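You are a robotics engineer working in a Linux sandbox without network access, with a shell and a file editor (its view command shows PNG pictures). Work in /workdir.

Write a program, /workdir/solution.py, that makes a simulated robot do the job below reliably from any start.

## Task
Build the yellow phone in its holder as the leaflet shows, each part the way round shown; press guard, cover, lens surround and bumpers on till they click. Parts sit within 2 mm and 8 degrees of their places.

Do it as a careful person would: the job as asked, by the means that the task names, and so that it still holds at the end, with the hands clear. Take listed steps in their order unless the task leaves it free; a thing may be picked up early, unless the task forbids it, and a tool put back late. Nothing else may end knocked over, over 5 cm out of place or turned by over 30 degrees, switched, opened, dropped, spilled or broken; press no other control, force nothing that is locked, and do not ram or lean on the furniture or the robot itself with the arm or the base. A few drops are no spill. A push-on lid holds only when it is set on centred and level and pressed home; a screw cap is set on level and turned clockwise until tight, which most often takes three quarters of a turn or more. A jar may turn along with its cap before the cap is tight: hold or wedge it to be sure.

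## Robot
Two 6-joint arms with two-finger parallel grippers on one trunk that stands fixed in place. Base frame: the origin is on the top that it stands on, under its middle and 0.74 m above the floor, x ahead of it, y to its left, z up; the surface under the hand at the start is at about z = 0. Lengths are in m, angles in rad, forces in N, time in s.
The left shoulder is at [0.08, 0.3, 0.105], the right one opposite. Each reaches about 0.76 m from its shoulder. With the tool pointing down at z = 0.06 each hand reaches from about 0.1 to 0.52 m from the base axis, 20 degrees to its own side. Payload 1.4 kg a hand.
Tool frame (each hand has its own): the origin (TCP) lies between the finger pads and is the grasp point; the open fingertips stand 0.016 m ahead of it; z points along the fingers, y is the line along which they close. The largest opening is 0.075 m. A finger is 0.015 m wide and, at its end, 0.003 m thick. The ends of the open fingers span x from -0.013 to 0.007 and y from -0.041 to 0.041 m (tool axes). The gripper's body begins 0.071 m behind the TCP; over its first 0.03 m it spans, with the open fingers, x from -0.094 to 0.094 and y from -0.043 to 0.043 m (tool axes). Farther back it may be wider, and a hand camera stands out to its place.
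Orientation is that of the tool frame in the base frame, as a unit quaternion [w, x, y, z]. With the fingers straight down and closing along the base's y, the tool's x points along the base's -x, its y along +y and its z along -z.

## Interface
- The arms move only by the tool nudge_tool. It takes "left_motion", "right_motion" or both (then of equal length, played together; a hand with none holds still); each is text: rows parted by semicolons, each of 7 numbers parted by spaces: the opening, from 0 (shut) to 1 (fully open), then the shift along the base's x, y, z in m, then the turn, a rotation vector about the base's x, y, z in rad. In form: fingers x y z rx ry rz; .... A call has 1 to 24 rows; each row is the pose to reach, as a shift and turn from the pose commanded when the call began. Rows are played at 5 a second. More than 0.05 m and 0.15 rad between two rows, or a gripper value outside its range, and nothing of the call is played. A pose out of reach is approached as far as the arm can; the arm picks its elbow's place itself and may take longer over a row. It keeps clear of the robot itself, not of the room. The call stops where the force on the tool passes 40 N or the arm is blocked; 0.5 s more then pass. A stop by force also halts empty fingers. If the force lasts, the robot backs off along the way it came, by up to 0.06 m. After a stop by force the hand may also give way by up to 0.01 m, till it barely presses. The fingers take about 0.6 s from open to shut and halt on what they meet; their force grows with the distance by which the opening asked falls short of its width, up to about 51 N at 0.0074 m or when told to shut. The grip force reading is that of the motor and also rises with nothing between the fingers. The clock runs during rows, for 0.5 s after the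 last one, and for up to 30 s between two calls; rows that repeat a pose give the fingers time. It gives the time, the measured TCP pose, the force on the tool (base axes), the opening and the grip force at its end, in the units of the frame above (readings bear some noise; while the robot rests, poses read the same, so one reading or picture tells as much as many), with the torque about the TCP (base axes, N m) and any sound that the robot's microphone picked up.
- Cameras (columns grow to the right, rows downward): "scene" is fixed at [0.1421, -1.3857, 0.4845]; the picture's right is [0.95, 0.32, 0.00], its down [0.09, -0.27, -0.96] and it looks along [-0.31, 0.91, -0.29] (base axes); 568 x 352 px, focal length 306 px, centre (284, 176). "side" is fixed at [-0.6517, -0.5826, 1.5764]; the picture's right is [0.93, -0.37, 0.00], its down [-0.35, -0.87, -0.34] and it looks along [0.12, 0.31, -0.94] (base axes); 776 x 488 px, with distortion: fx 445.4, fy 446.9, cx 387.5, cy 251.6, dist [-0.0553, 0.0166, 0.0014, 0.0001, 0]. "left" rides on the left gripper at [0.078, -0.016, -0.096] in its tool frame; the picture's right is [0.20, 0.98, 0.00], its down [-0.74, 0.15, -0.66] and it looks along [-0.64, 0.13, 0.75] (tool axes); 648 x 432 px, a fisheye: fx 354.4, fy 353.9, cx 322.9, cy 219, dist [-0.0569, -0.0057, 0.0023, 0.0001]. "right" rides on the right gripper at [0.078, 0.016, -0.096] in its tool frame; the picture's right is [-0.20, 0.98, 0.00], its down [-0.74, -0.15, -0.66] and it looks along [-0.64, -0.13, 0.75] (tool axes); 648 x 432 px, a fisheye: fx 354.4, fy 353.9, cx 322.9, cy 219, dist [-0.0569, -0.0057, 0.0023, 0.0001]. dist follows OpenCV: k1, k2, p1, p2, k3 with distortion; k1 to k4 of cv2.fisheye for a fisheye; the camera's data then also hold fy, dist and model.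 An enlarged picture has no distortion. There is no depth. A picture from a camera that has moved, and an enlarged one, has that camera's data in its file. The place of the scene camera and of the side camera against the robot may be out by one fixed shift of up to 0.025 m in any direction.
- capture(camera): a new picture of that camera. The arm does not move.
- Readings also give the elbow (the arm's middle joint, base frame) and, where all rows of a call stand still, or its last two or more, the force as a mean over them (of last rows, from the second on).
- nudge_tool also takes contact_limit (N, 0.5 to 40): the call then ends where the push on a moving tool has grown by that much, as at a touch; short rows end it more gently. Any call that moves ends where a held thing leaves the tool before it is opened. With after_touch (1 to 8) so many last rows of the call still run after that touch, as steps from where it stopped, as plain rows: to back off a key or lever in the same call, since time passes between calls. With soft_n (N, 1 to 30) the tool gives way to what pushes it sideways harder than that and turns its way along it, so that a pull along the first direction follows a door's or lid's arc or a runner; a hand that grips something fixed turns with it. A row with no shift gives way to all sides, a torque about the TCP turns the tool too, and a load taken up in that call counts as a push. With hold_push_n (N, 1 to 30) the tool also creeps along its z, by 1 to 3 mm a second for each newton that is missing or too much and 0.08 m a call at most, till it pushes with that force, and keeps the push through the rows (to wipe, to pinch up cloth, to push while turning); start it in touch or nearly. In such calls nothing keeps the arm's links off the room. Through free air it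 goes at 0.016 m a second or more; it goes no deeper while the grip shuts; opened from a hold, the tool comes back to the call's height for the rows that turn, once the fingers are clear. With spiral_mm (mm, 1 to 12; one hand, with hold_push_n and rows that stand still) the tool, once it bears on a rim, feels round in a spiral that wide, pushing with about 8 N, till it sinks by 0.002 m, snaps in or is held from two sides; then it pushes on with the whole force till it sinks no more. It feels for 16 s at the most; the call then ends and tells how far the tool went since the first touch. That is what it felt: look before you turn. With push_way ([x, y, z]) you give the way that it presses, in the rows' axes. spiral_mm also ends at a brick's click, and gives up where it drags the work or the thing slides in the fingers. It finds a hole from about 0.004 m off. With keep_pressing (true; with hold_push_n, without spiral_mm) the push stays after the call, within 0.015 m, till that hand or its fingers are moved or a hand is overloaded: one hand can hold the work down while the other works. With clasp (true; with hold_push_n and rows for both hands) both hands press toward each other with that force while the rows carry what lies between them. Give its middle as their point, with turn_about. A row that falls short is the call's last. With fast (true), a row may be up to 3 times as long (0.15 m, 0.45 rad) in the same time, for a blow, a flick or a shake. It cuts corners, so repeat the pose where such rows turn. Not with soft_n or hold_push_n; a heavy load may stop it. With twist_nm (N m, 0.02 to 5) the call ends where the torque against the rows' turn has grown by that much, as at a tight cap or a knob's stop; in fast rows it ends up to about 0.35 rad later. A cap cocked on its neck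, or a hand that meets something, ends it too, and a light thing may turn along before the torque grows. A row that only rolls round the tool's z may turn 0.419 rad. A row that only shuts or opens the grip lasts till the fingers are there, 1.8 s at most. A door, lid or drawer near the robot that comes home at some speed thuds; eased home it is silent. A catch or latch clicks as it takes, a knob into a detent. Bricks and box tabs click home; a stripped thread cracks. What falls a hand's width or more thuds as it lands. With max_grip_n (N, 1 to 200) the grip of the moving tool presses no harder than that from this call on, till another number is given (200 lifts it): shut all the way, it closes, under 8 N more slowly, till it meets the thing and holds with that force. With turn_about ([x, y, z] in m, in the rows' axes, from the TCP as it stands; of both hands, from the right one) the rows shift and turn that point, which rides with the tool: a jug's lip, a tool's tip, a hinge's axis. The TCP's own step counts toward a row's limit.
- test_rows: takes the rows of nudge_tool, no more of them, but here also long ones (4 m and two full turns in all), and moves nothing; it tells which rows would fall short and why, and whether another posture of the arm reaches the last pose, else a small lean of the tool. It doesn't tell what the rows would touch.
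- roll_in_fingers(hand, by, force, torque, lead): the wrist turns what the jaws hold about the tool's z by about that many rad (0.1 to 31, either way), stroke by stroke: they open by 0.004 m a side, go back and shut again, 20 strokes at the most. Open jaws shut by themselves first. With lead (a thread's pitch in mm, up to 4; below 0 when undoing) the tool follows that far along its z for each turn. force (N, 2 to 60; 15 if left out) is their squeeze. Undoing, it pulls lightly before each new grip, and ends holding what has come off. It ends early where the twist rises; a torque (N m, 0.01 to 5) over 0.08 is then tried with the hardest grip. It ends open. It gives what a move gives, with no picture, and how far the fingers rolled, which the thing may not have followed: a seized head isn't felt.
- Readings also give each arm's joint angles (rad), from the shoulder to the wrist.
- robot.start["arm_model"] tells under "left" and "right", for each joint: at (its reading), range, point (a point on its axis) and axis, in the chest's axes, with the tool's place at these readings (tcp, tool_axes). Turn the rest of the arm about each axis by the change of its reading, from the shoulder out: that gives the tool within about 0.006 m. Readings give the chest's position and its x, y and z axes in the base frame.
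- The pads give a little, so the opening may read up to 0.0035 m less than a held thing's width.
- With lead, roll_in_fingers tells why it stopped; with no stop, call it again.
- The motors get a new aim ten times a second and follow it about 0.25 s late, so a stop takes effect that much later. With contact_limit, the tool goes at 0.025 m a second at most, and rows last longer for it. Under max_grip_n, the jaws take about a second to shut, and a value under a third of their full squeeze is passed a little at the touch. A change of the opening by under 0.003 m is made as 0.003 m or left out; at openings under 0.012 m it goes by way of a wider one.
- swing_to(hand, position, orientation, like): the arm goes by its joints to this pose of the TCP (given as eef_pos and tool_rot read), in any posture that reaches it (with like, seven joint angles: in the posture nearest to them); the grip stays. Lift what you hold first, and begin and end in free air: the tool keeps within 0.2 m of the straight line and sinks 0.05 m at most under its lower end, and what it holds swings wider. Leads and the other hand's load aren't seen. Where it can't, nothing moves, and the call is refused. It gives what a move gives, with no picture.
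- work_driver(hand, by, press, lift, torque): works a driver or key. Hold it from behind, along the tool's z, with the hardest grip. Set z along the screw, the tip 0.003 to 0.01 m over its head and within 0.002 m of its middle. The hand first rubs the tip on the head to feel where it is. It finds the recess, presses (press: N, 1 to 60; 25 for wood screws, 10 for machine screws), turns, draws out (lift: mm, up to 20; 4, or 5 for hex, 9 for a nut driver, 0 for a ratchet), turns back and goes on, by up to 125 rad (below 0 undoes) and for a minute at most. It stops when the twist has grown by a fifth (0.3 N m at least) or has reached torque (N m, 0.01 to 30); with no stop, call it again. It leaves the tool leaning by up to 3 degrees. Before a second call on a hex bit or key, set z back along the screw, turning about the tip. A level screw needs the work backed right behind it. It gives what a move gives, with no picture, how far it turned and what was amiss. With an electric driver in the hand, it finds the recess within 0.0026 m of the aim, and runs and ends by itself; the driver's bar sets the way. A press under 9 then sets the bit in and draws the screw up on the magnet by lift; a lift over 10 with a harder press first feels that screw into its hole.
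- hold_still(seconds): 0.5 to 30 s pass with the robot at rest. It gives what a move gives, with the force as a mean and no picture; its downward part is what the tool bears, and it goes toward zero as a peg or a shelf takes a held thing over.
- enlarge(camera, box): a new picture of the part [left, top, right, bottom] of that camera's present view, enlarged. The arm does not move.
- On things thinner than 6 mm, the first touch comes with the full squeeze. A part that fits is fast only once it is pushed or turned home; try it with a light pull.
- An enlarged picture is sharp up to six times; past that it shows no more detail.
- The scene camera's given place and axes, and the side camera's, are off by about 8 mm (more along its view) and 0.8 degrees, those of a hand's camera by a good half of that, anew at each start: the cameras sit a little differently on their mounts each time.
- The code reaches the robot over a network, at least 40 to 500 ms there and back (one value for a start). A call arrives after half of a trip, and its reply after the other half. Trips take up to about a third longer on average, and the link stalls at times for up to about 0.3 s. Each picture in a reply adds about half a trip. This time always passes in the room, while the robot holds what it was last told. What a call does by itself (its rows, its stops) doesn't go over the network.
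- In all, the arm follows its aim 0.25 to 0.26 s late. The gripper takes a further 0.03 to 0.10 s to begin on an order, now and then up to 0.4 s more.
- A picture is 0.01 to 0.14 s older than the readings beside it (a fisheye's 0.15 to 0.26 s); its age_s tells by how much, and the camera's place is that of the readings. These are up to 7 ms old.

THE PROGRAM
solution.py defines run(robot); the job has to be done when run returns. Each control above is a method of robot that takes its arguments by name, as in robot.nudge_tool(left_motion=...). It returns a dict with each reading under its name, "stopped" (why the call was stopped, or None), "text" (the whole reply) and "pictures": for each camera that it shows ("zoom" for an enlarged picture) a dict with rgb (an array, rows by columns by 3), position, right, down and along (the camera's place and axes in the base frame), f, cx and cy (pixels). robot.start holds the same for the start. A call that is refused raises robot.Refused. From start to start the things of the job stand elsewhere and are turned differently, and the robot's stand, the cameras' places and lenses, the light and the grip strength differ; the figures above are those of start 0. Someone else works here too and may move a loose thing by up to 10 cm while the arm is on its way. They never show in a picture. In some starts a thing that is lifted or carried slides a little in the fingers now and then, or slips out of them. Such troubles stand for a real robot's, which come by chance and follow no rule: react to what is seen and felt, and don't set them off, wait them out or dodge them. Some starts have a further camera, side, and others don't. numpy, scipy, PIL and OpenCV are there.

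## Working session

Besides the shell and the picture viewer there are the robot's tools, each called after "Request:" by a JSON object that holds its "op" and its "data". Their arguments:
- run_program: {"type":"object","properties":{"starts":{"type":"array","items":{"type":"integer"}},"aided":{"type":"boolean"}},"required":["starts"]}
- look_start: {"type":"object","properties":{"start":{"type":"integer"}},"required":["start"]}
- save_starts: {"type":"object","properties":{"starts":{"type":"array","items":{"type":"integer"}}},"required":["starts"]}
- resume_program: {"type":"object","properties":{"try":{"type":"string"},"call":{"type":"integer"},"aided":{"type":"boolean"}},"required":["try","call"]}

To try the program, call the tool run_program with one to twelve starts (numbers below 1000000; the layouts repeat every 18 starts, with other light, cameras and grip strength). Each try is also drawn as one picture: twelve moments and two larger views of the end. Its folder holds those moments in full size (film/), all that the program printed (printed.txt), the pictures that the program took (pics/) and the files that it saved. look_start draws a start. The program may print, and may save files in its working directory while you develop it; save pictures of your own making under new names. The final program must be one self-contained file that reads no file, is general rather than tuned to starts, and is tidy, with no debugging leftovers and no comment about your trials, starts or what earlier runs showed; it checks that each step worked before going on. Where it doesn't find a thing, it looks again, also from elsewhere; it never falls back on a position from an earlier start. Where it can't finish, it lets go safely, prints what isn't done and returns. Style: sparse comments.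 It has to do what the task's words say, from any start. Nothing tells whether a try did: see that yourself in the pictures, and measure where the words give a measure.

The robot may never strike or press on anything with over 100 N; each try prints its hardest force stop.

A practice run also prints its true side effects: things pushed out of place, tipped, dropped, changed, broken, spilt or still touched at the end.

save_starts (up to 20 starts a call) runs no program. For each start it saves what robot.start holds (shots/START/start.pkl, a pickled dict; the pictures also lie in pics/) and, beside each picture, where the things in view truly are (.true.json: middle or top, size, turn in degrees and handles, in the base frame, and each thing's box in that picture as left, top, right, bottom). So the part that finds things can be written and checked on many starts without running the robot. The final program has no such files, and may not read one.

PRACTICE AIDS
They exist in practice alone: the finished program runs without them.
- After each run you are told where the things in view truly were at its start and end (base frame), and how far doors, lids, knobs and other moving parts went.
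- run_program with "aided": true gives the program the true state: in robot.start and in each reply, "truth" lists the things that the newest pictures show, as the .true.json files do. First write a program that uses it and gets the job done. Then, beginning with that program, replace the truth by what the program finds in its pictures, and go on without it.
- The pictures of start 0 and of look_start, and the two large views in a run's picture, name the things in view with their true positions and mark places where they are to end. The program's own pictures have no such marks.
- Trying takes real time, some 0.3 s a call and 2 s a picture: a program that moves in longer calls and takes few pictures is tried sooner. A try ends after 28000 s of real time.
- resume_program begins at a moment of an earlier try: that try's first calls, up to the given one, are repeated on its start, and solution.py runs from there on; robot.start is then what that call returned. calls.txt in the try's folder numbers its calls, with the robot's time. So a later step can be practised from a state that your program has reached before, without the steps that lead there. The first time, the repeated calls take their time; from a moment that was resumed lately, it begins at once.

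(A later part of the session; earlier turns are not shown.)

```bash
cd /workdir; cat src/k_work.py
```

```text
PATIENCE = 1800  # Seconds for one part.


class Job:
    """Both arms and what they know of the bench."""

    def __init__(self, robot):
        self.bench = Bench()
        self.arms = [Arm(robot, side, self.bench.fixed) for side in ('left', 'right')]
        self.refuted, self.refusal, self.deadline, self.overturned = [], robot.Refused, np.inf, False

    @property
    def clock(self):
        return max(arm.reply['clock'] for arm in self.arms)

    @property
    def clicked(self):
        return any(arm.clicked for arm in self.arms)

    def go(self, arm, T, grip=None):
        """Rises, crosses over and comes down to T, with the other arm out of the way."""
        for other in self.arms:
            if other is not arm:
                park(other)
        step = gap(T, arm.tool)
        if norm(step[:2]) > 6 or norm(step[3:]) > 0.1:
            if arm.tool[2, 3] < CRUISE - 3:
                arm.rise(CRUISE - arm.tool[2, 3])
            if grip is not None and grip < arm.grip:
                arm.fingers(grip)
            arm.travel(shifted(T, max(CRUISE - T[2, 3], 0) * Z), grip, rest=0)
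        if not arm.line(T, grip, pace=10, rest=1):
            arm.bar(T)

    def nearest(self, point):
        return sorted(self.arms, key=lambda arm: norm(point - arm.shoulder) + 60 * arm.parked)

    def face(self, point, height, rolls, arms=None):
        """Brings a hand to look at a point; gives its arm, or None."""
        for arm in arms or self.nearest(point):
            for T in facing(arm, point, height, rolls):
                try:
                    self.go(arm, T, OPEN)
                    return arm
                except Trouble:
                    continue
        return None

    def look(self, arm, point, radius, rough, *without):
        """An enlarged view round a point. What it shows of the phone or the mat corrects the hand's pose."""
        view = arm.look(point, radius)
        others = self.bench.solids(point, 2 * radius, *without)
        if arm.load:
            others += placed(arm.load.part.kind.shape.solids, arm.tool @ arm.load.hold)
        covered = any(part.seated and part.kind is COVER for part in self.bench.parts)
        doubt, reaches = ([3, 3, 2.5] + [0.5 * DEG] * 3, (7, 4, 2, 1, 0.5)) if rough else (
            [1, 1, 1] + [0.2 * DEG] * 3, (2, 1, 0.5))
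        trust = (1, 0, 0) if OUTER.covers(point[None])[0] and radius < 100 else (1, 0.3, 0.6)
        fit = arm.fit_rig(view, doubt, reaches, trust, covered, others)
        trace('  rig %.2f' % fit.support, fit.count, gap(fit.T, arm.tool)[:3], gap(fit.T, arm.tool)[3:] / DEG, 'sd', np.sqrt(np.diag(fit.covariance))[:3])  #DBG
        arm.height_known = fit.count > 30 and fit.support > 0.4 and fit.covariance[2, 2] < 0.25
        if fit.count > 30 and fit.support > 0.4:
            if rough and fit.count > 80 and len(arm.sightings) < 30:
                arm.note_sighting(fit)
            arm.local = gap(fit.T, arm.true_pose(arm.q, arm.errors))
        view.T = arm.camera
        return view

    def scan(self, point, roll, arms=None):
        """A view from high up of what lies round a point, with its arm; or None."""
        rolls = (roll, 0.7 * roll, 0) if roll else (0, 1.3, -1.3)
        if arm := self.face(point, 150, rolls, arms):
            view = self.look(arm, point, 110, True)
            log('tile', arm, view, P=point)  #DBG
            return view, arm
        return None

    def is_new(self, part):
        return self.bench.lacks(part.kind) and not part.among(self.refuted) and not any(
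            part.overlaps(other) for other in self.bench.parts)

    def survey(self):
        """Finds the phone with both hands, then the leaflet and the parts."""
        for arm, other in zip(self.arms, self.arms[::-1]):
            park(other)
            settle_in(arm)
        self.bench.add_robot(*(arm.shoulder for arm in self.arms))
        scans = []
        for arm in self.arms[::-1]:
            for point, roll in tiles(arm, self.bench.robot):
                if not any(norm(point - seen) < 1 for _, _, seen in scans) and (scan := self.scan(point, roll, [arm])):
                    scans.append((*scan, point))
        foot = find_leaflet([view for view, _, _ in scans])
        trace('leaflet', foot is not None and foot[:2, 3])  #DBG
        if foot is not None:
            self.bench.add_leaflet(foot)
        for thorough in (False, True):
            kinds = [kind for kind in KINDS if self.bench.lacks(kind)]
            for part in by_worth(part for view, arm, point in scans if kinds
                                 for part in sift(Sight(view, arm, self.bench), kinds, point, (340, 340), thorough)):
                if (thorough or part.sure) and self.is_new(part):
                    self.bench.add(part)
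                    trace('  adopt', describe(part))  #DBG

    def leads(self, kind, near, shift):
        """Likely finds of a part, first round a point and then all over the bench; the doubtful ones last."""
        near = np.r_[near[:2], MAT_TOP]
        around = [(near, 0)] + [(near + turn(Z * a * DEG) @ X * 60, roll)
                                for a, roll in ((0, 1.3), (90, -1.3), (180, 1.3), (270, -1.3))]
        everywhere = sorted((tile for arm in self.arms for tile in tiles(arm, self.bench.robot)),
                            key=lambda tile: norm(tile[0] - near))
        doubtful = []
        for stops in (around, everywhere):
            for point, roll in stops:
                if scan := self.scan(point + shift, roll):
                    sight = Sight(*scan, self.bench)
                    found = by_worth(sift(sight, [kind], point + shift, (340, 340), True) + [
                        part for part in sight.traced(kind, point) if part.support > 0.6 and part.share > -0.3])
                    trace('  leads', [describe(part) for part in found[:3]])  #DBG
                    doubtful += found
                    yield from (part for part in found if part.sure)
            fresh = (part for part in by_worth(doubtful) if self.is_new(part))
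            yield from islice(fresh, 2 if stops is around else 5)

    def search(self, kind, near):
        for shift in (0 * X, 30 * X + 45 * Y, 30 * X - 45 * Y):
            for lead in self.leads(kind, near, shift):
                if self.is_new(lead) and (part := self.inspect(lead)):
                    return part
            if self.clock > self.deadline:
                break
            self.refuted.clear()
            # It may have been taken for another part.
            for other in list(self.bench.parts):
                if other in self.bench.parts and not other.seated and self.bench.lacks(kind) and mistakable(kind, other.kind):
                    self.inspect(other)
            if not self.bench.lacks(kind):
                raise Trouble(f'the {kind.name} was taken for another part')
        raise Lost(f'the {kind.name} was not found')

    def inspect(self, part):
        """Has a close look at a part, from more sides if in doubt. Gives it as it truly lies, or None."""
        kind, point = part.kind, part.middle
        self.bench.parts = [known for known in self.bench.parts if known is not part]
        rivals = [other for other in KINDS if mistakable(kind, other) and (
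            self.bench.lacks(other) or any(known.kind is other and not known.sure for known in self.bench.parts))]
        sights, guesses, best = [], [], None
        for rolls in ((0, 0.7, -0.7), (1.3, 1.8, 0.7), (-1.3, -1.8, -0.7)):
            if arm := self.face(point, 55, rolls):
                sights.append(Sight(self.look(arm, point, max(60, kind.radius + 20), True), arm, self.bench))
                guesses += sights[-1].examine(rivals, part)[:6]
                best = next(iter(by_worth(agreed(sights, guesses) if sights[1:] else guesses)), None)
                trace('  inspect', describe(best))  #DBG
                log('inspect', arm, sights[-1].view, parts=[best])  #DBG
                if plain(best, sights) if best and best.worth > 0 else sights[1:]:
                    break
        if best:
            best.T = true_way_up(best, sights)
            ground = self.bench.relief().at(apply(best.T, best.kind.shape.faces[:, :3]))
            rest = levelled(best, ground.max())
            if np.ptp(ground) < 0.1 and (abs(gap(rest.T, best.T)[2:5]) < (1.5, 2.5 * DEG, 2.5 * DEG)).all():
                best.T = rest.T
        if best and self.credible(best):
            if not self.bench.lacks(best.kind):
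                self.bench.parts.remove(min(self.bench.loose(best.kind), key=lambda known: known.worth))
            self.bench.add(best)
            if best.kind is kind:
                return best
        self.refuted.append(part)
        return None

    def credible(self, part):
        """On the phone a part's colours may not stand out, so its outline will do till the fingers find otherwise."""
        outlined = lies_at(part, nearest_place(part)) or part.support > 0.55 and part.on_phone
        return part.support > 0.4 and (part.share > min(0, 1 - 1.5 * part.support) or (
            outlined and part.share > -0.45 and part.worth > 0 and not part.among(self.refuted)))

    def refute(self, part):
        self.bench.parts.remove(part)
        self.refuted.append(part)

    def feel_ground(self, arm, T):
        """Learns the hand's height by touching what lies under the open fingers at T."""
        relief, tips = self.bench.relief(), hand_points(arm.opening - 0.6, arm.opening, 0)
        for depth in range(5, 14, 4):
            arm.line(shifted(T, (relief.lift(T, tips) - depth) * Z), pace=2, rest=1)
            if arm.read[2, 3] - arm.aim[2, 3] > 3:
                trace('  ground', relief.lift(arm.tool, tips))  #DBG
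                arm.local[2] += np.clip(relief.lift(arm.tool, tips), -4, 4)
                return

    def track(self, arm, move, rough):
        """Finds the part anew from the hand that is about to take it."""
        part = move.part
        sight = Sight(self.look(arm, part.middle, max(60, part.kind.radius + 15), rough, part), arm, self.bench, [part])
        shift, spin = (3, 4) if rough else (1.5, 2)
        doubt = doubt_in(pose(), (shift, shift, 0.05), (0.1, 0.1, spin)) if part.flat else doubt_in(
            pose(), (shift, shift, 0.5), [spin] * 3)
        seen = sight.follow(part, 2 * shift, doubt)
        trace('  track', describe(seen), gap(seen.T, part.T)[:3], gap(seen.T, part.T)[3:] / DEG)  #DBG
        log('track', arm, sight.view, parts=[seen])  #DBG
        if seen.support < 0.35 or seen.share < -0.55 or seen.T[:3, 2] @ part.T[:3, 2] < 0.7:
            arm.barred.append(part.T @ inv(move.hold))
            raise Trouble(f'the {part.kind.name} is not as it was')
        part.T = seen.T
        return part.T @ inv(move.hold)

    def pick(self, move):
        arm, part = move.arm, move.part
        tool = part.T @ inv(move.hold)
        up = unit(Z - tool[:3, 1] * tool[2, 1])
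        self.go(arm, shifted(tool, 18 * up), move.opening)
        tool, between = self.track(arm, move, True), False
        for _ in range(5):
            if not between:
                arm.line(shifted(tool, (part.kind.size[2] + 5) * up), pace=4)
                arm.settle(shifted(tool, (part.kind.size[2] + 5) * up), 1)
                tool = self.track(arm, move, False)
                if not arm.line(tool, pace=3):
                    arm.bar(tool)
                if part.flat and not arm.height_known and part.bottom < 1:
                    self.feel_ground(arm, tool)
            between = arm.settle(tool, 0.6, 0.35, min(2 + (move.opening - move.width) / 4, 4))
            tool = self.track(arm, move, False)
            miss = gap(tool, arm.tool)[:3] @ tool[:3, :3]
            trace('  miss', miss)  #DBG
            if (abs(miss) < (1.2, 1, 0.6 if part.kind.chunky else 0.45)).all():
                break
        # Rubber is met gently, lest it shoot out of the fingers.
        grip, force = (7, 5) if part.kind is BUMPER else (0, 18)
        arm.fingers(grip, max_grip_n=force)
        arm.fingers(0)
        trace('  held', arm.opening, move.width)  #DBG
        if not -(6.5 if part.kind is BUMPER else 2.2) < arm.opening - move.width < 1.2:
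            arm.barred.append(tool)
            if arm.opening < 1 and part.share < 0:
                self.refute(part)
            elif arm.opening > 1:
                arm.fingers(move.opening, max_grip_n=200)
            raise Trouble(f'the fingers did not get hold of the {part.kind.name}')
        # The pads have centred the part and squared it to themselves.
        hold = inv(arm.tool) @ part.T
        way = hold[:3, :3] @ move.hold[1, :3]
        hold = shifted(hold, spin=np.cross(way, Y) * (Z + X if part.kind.symmetry else X))
        move.hold = shifted(hold, -apply(hold, part.kind.body.z[1] / 2 * Z)[1] * Y)
        arm.load = move
        self.bench.parts.remove(part)
        arm.rise(8, pace=4)

    def shove(self, part, planner):
        """Pushes a part along the ground with one finger, if there is a way to."""
        arm = min(self.arms, key=lambda arm: norm(part.middle - arm.shoulder))
        park(arm)
        for (start, end), opening in planner.shoves(arm, part)[:100]:
            inward = unit((arm.shoulder - start[:3, 3]) * (1, 1, 0))
            above = shifted(start, CRUISE * Z)
            if arm.allows(shifted(np.array([shifted(above, -70 * inward), above, start, end]), 3 * inward), opening):
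                break
        else:
            return False
        trace('===== shove', arm.side, start[:3, 3], end[:3, 3], start[:3, 2], opening)  #DBG
        move = Move(arm, part, inv(start) @ part.T, 0, opening, None, 0)
        self.go(arm, shifted(start, 20 * Z), opening)
        off = gap(self.track(arm, move, True), start)[:3] * (1, 1, 0)
        arm.settle(shifted(start, off + (part.kind.size[2] + 5) * Z), 1)
        self.feel_ground(arm, shifted(start, off))
        arm.line(shifted(start, off + 0.5 * Z), pace=3, rest=1)
        arm.line(shifted(end, off + 0.5 * Z), pace=4, rest=1)
        part.T = shifted(part.T, end[:3, 3] - start[:3, 3])
        arm.line(shifted(arm.tool, 3 * unit(start[:3, 3] - end[:3, 3])), pace=4)
        arm.rise(15, pace=5)
        return True

    def drag(self, part, angle):
        """Draws a part along under the shut fingertips, at an angle to the way onto the phone."""
        way = turn(Z * angle) @ unit(np.clip(part.middle, -35 * Y, 35 * Y) - part.middle * (1, 1, 0) + 1e-6 * X)
        hull, step = apply(part.T, part.kind.body.hull()), min(2 * part.kind.radius, 40) * way
        lead = 0.3 * part.middle + 0.7 * hull[hull @ way > (hull @ way).max() - 3].mean(0)
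        ground = self.bench.relief(part).at(apply(part.T, part.kind.shape.faces[:, :3]) + step).max()
        if not (arm := self.face(lead, 55, (0, 0.7, -0.7))):
            raise Trouble(f'no way to take the {part.kind.name}')
        trace('===== shove drag', arm.side, lead, step)  #DBG
        self.look(arm, lead, 60, True)
        top = pose(np.r_[lead[:2], hull[:, 2].max() + 4], arm.tool[:3, :3])
        arm.fingers(0)
        arm.settle(top, 1)
        top[2, 3] = min(lead[2], ground + part.kind.body.z[1]) - 4
        arm.line(top, pace=3, rest=1)
        arm.line(shifted(top, step), pace=4, rest=1)
        part.T = shifted(part.T, step / 2)
        arm.rise(20, pace=5)

    def in_hand(self, arm, move, view, prior, rough):
        """The hold as the view shows it."""
        part, tool = Part(move.part.kind, arm.tool @ move.hold), arm.tool
        sight = Sight(view, arm, self.bench)
        if rough:
            seen = sight.follow(part, 4, doubt_in(tool, (1.5, 0.3, 1.5), (0.5, 6, 0.7)), tool[:3, 1])
            slide = gap(seen.T, part.T)
            if norm(slide[:3]) > 1.2 or norm(slide[3:]) > 3 * DEG:
                prior = inv(tool) @ seen.T
            trace('  slide', describe(seen), slide[:3], slide[3:] / DEG)  #DBG
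            part = seen
        seen = sight.judge(part.kind, part.T, doubt_in(tool, (0.4, 0.25, 0.25), (0.3, 0.6, 0.6)), (1, 0.6, 0.4), tool @ prior)
        if seen.support < 0.65:
            slid = sight.follow(seen, 3, doubt_in(tool, (1.5, 0.4, 1), (3, 6, 2)), tool[:3, 1])
            if slid.support > max(seen.support + 0.15, 0.55):
                trace('  slide', describe(slid), gap(slid.T, seen.T)[:3], gap(slid.T, seen.T)[3:] / DEG)  #DBG
                seen, prior = slid, inv(tool) @ slid.T
        move.hold = inv(tool) @ seen.T
        trace('  in hand', describe(seen), gap(move.hold, prior)[:3], gap(move.hold, prior)[3:] / DEG)  #DBG
        log('in hand', arm, view, parts=[seen])  #DBG
        return prior

    def let_go(self, arm):
        """Opens just enough. Fingers that jam on something would lift it, so they try again higher up."""
        move, opening = arm.load, min(arm.load.width + 2.6, OPEN)
        for _ in range(4):
            move.part.T, arm.load = arm.tool @ move.hold, None
            arm.fingers(opening, max_grip_n=200)
            arm.fingers(opening)
            if arm.opening > opening - 0.8:
                break
            trace('  JAMMED', arm.opening, opening)  #DBG
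            arm.fingers(0)
            arm.rise(2, pace=1)
        self.bench.parts.append(move.part)
        arm.rise(14, pace=3)

    def stage(self, move):
        """Sets the held part down on the mat; a flat one that is held on edge is left to fall over."""
        arm, relief = move.arm, self.bench.relief()
        if not move.part.kind.chunky and abs(move.goal[2, 2]) < 0.5:
            self.go(arm, shifted(move.goal @ inv(move.hold), (move.clear(relief) + 7) * Z))
            self.let_go(arm)
            move.part.T, self.overturned = levelled(Part(move.part.kind, move.goal), MAT_TOP).T, False
            return
        self.go(arm, shifted(move.goal @ inv(move.hold), 10 * Z))
        view = self.look(arm, arm.tool[:3, 3], 65, True)
        self.in_hand(arm, move, view, move.hold, True)
        goal = move.goal if tilt_of(move.goal @ inv(move.hold)) > 139 * DEG else arm.tool @ move.hold
        tool = goal @ inv(move.hold)
        points = np.vstack([move.outline, hand_points(move.width, move.width + 3, 0)])
        tool = shifted(tool, relief.lift(tool, points) * Z)
        arm.settle(shifted(tool, 2 * Z), 1)
        arm.line(shifted(tool, -1.2 * Z), pace=1, rest=1)
        self.let_go(arm)

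    def line_up(self, move, prior, height, rough=False):
        """Looks at the held part and gives its miss from the pose at that height over its goal."""
        arm, goal = move.arm, move.goal
        view = self.look(arm, goal[:3, 3] + 5 * Z, view_radius(move.part.kind, goal), rough)
        prior[:] = self.in_hand(arm, move, view, prior, rough)
        miss = gap(shifted(goal, height * Z), arm.tool @ move.hold)
        trace('  miss', miss[:3], miss[3:] / DEG)  #DBG
        return norm(miss[:2]) + abs(miss[5]) * move.part.kind.radius / 2, -miss[2]

    def insert(self, move):
        """Lines the held part up over its place, and lowers it in or lets it drop the last bit."""
        arm, kind, relief, prior = move.arm, move.part.kind, self.bench.relief(), move.hold.copy()

        def at(height):
            return shifted(move.goal @ inv(move.hold), height * Z)

        high = max(kind.mouth, move.clear(relief)) + 2.5
        self.go(arm, at(high + 3))
        self.line_up(move, prior, high + 3, True)
        caught = True
        for k in range(7):
            low = max(kind.mouth, move.drop(relief)) + 0.8
            if caught and high > low + 3:
                for _ in range(3):
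                    arm.settle(at(high), 0.5)
                    if self.line_up(move, prior, high)[0] < 0.6:
                        break
                arm.line(at(low), pace=2)
            arm.settle(at(low), 0.35, 0.45)
            aside, above = self.line_up(move, prior, low)
            caught = above > 1.3
            trace('  down %.1f/%.1f/%.1f' % (high, low, above))  #DBG
            if aside < 0.36 + 0.07 * k and above < 0.7 + 0.1 * k:
                break
        drop = move.drop(relief)
        trace('  drop', drop, 'mouth', kind.mouth)  #DBG
        if drop < kind.mouth - 0.5:
            arm.circle(at(drop - 1.5), np.r_[0, 1, 2, 2.5, np.linspace(3, 0, 12)], 0.15)
            if drop > 0.5:
                arm.circle(at(drop + 0.3), np.linspace(2, 0, 8))
        self.let_go(arm)

    def touch(self, arm, top, height):
        """Comes down lightly on something; if the hand strays on the way, again with that made up for."""
        aim = top
        for k in range(3):
            if k:
                trace('  STRAY', gap(arm.tool, top)[:2])  #DBG
                aim = shifted(aim, 0.8 * gap(top, arm.tool)[:3] * (1, 1, 0))
                arm.rise(height + 4, pace=4)
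            arm.settle(shifted(aim, height * Z), 0.7)
            arm.line(shifted(aim, -5 * Z), pace=2, rest=1)
            if norm(gap(top, arm.tool)[:2]) < 2.2:
                break

    def push(self, arm, top, most):
        """Presses ever harder, keeping the hand from tipping, till it clicks."""
        lean = np.zeros(3)
        for depth in range(13, 100, 7):
            if self.clicked or arm.force[2] > most or not arm.line(shifted(top, -depth * Z, lean), pace=3, rest=1):
                break
            lean += gap(top, arm.tool)[3:]
        arm.line(shifted(top, -4 * Z), pace=8, rest=1)
        # If the hand has flown up, an overload made the robot take its measured pose for the commanded one.
        if arm.tool[2, 3] > top[2, 3] + 15:
            arm.aim = arm.read

    def seat(self, part):
        """Presses a part home, rubbing it about if it sits too high, and checks that it is in."""
        kind, goal = part.kind, nearest_place(part)
        point, radius = goal[:3, 3] + 3 * Z, view_radius(part.kind, goal)
        part.T = goal
        options = [(*pressing_pose(arm, part, self.bench.relief(), self.bench.relief(part)), arm) for arm in self.arms]
        _, top, opening, arm = min(options, key=lambda option: option[0])
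        if top is None:
            raise Trouble(f'no way to press the {kind.name}')
        if arm.parked:
            self.go(arm, shifted(top, 20 * Z), OPEN)
        for rub in (0, 4, 6):
            sight = Sight(self.look(arm, point, radius, not arm.local.any(), part), arm, self.bench, [part])
            seen = sight.follow(Part(kind, shifted(goal, kind.clicks * Z)), 3, doubt_in(goal, (1.5, 1.5, 0.7), (4, 4, 4)))
            off = gap(seen.T, goal)
            trace('  left', describe(seen), off[:3], off[3:] / DEG)  #DBG
            log('left', arm, sight.view, parts=[seen])  #DBG
            if seen.support < 0.3 or seen.share < -0.6 or not lies_at(seen, goal):
                break
            # Only when upside down do these lie low without a click.
            if rub and kind in TWO_FACED and off[2] < 0.6:
                self.overturned = True
                break
            self.go(arm, shifted(top, 9 * Z), opening)
            self.look(arm, point, radius, True)
            if rub:
                self.touch(arm, shifted(top, off[:3] * (1, 1, 0)), 5 + kind.clicks)
                arm.circle(shifted(top, -3 * Z), np.r_[0, 1, 2, 3, [rub] * 6, np.linspace(rub, 0, 12)], 0)
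                arm.rise(8, pace=4)
            self.touch(arm, top, 3 + kind.clicks)
            if kind.clicks:
                self.push(arm, top, kind.push)
                part.seated = self.clicked
                trace('  pressed', rub, '0', self.clicked, arm.side)  #DBG
            else:
                self.look(arm, point, radius, False)
                heights = heights_over(part, arm.tool)
                part.seated = heights.min() < 1.3 and heights.max() > -1.1 and off[2] < 2 and norm(off[3:5]) < 5.5 * DEG
                trace('  pressed', rub, 'high %.2f %.2f' % (heights.min(), heights.max()), gap(arm.tool, top)[:2])  #DBG
            arm.rise(16, pace=5)
            if part.seated:
                return
            arm.fingers(OPEN)
            if not kind.clicks and heights.max() < -1.4:
                self.refute(part)
                raise Trouble(f'the {kind.name} is not where it seemed to be')
        part.T = seen.T if seen.support > 0.3 else goal
        raise Trouble(f'the {kind.name} did not go home')

    def put_down(self, move):
        """Sets the held part down on the mat, or else back where it was; failing that, lets go of it."""
        arm, part = move.arm, move.part
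        spot = min(free_spots([arm], part.kind, self.bench.relief()), key=lambda spot: norm(spot - arm.tool[:3, 3]))
        for goal in [pose(spot + 5 * Z, T[:3, :3]) for T in (arm.tool @ move.hold, part.T)] + [part.T]:
            try:
                move.goal = goal
                return self.stage(move)
            except Trouble:
                if not arm.load:
                    raise
        self.let_go(arm)

    def free_hands(self):
        """Sets down what a hand still holds, and lifts it clear."""
        for arm in self.arms:
            if arm.load:
                self.put_down(arm.load)
            elif not arm.parked and arm.tool[2, 3] < CRUISE - 3:
                arm.fingers(max(arm.grip, min(arm.opening + 4, OPEN)) if arm.opening > 3 else arm.grip, max_grip_n=200)
                arm.rise(CRUISE - arm.tool[2, 3], pace=6)

    def install(self, kind, place):
        near, coaxed, angle, stuck, shoved = place[:3, 3], False, 0, 0, []
        for arm in self.arms:
            arm.clicked, arm.barred = False, []
        self.deadline, self.overturned = self.clock + PATIENCE, False
        for _ in range(36):
            if self.clock > self.deadline:
                break
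            try:
                self.free_hands()
                part = min(self.bench.loose(kind), key=lambda part: norm(part.middle - place[:3, 3]), default=None)
                near = part.middle if part else near
                part = part and self.inspect(part) or self.search(kind, near)
                if self.overturned:
                    part.T = kind.twins(part.T)[0]
                planner = Planner(self.arms, self.bench, part, place)
                move = planner.plan(part)
                if lies_at(part, place) and not (move and coaxed):
                    coaxed = True
                    return self.seat(part)
                if not move:
                    stuck += 1
                    move = stuck % 3 and planner.pinch(part)
                if not move:
                    for arm in self.arms:
                        arm.barred.clear()
                    futile = part.on_phone and sum(norm(part.middle - spot) < 3 for spot in shoved) % 3
                    shoved.append(part.middle)
                    if futile or not self.shove(part, planner):
                        self.drag(part, angle)
                        angle += 2.4
                    continue
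                trace('=====', kind.name, move.arm.side, 'final' if move.final else 'relay', 'cost %.1f' % move.cost, 'hold', move.hold[:3, 3], 'tilts', 180 - tilt_of(part.T @ inv(move.hold)) / DEG, 180 - tilt_of(move.goal @ inv(move.hold)) / DEG, move.width, move.opening, move.goal[:3, 3])  #DBG
                self.pick(move)
                self.arms[0].clicked = self.arms[1].clicked = coaxed = False
                if not move.final:
                    self.stage(move)
                    continue
                self.insert(move)
                coaxed = True
                return self.seat(part)
            except Slipped as trouble:
                print(f'{kind.name}: it slipped out of the fingers')
                trace('!!! slipped')  #DBG
                fallen = trouble.args[0]
                fallen.T = shifted(fallen.T, self.bench.relief().lift(fallen.T, kind.hull) * Z)
                self.bench.parts.append(fallen)
            except (Trouble, self.refusal) as trouble:
                print(f'{kind.name}: {trouble}')
                trace('!!!', trouble)  #DBG
        raise Lost(f'the {kind.name} is not in its place')


def mistakable(kind, other):
    return 0.6 < other.radius / kind.radius < 1.6


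def nearest_place(part):
    """Of the poses that are right for a part, the one nearest to its own."""
    places = [T for place in part.kind.places for T in part.kind.alike(place)]
    return min(places, key=lambda T: norm(gap(T, part.T) * (1, 1, 1, 10, 10, 10)))


def lies_at(part, place):
    """Whether a part is so near its place that a finger can coax it in."""
    offs = gap(part.kind.alike(place), part.T)
    return norm(offs[0, :2]) < 5 and norm(offs[:, 3:]).min() < 25 * DEG


def heights_over(part, tool):
    """How far the shut fingers stand over a part, were they a little off to this side or that."""
    relief = Relief()
    relief.add(part)
    return -relief.lift(shifted(tool, 0.7 * np.array([X, Y, -X, -Y])), hand_points(-0.6, 0, 0))


def view_radius(kind, goal):
    """Wide enough to show the part and the nearer end of the phone."""
    return max(45, kind.radius + 15, 92 - abs(goal[1, 3]))


def run(robot):
    job = Job(robot)
    steps = [(kind, place) for kind in KINDS for place in kind.places]
    try:
        job.survey()
        while steps:
            job.install(*steps[0])
            steps.pop(0)
    except (Trouble, Lost, robot.Refused) as trouble:
        print(f'Gave up: {trouble}. Not built in:', ', '.join(kind.name for kind, _ in steps))
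    for step in (job.free_hands, *(partial(park, arm) for arm in job.arms)):
        try:
            step()
        except (Trouble, robot.Refused) as trouble:
            print(trouble)
```

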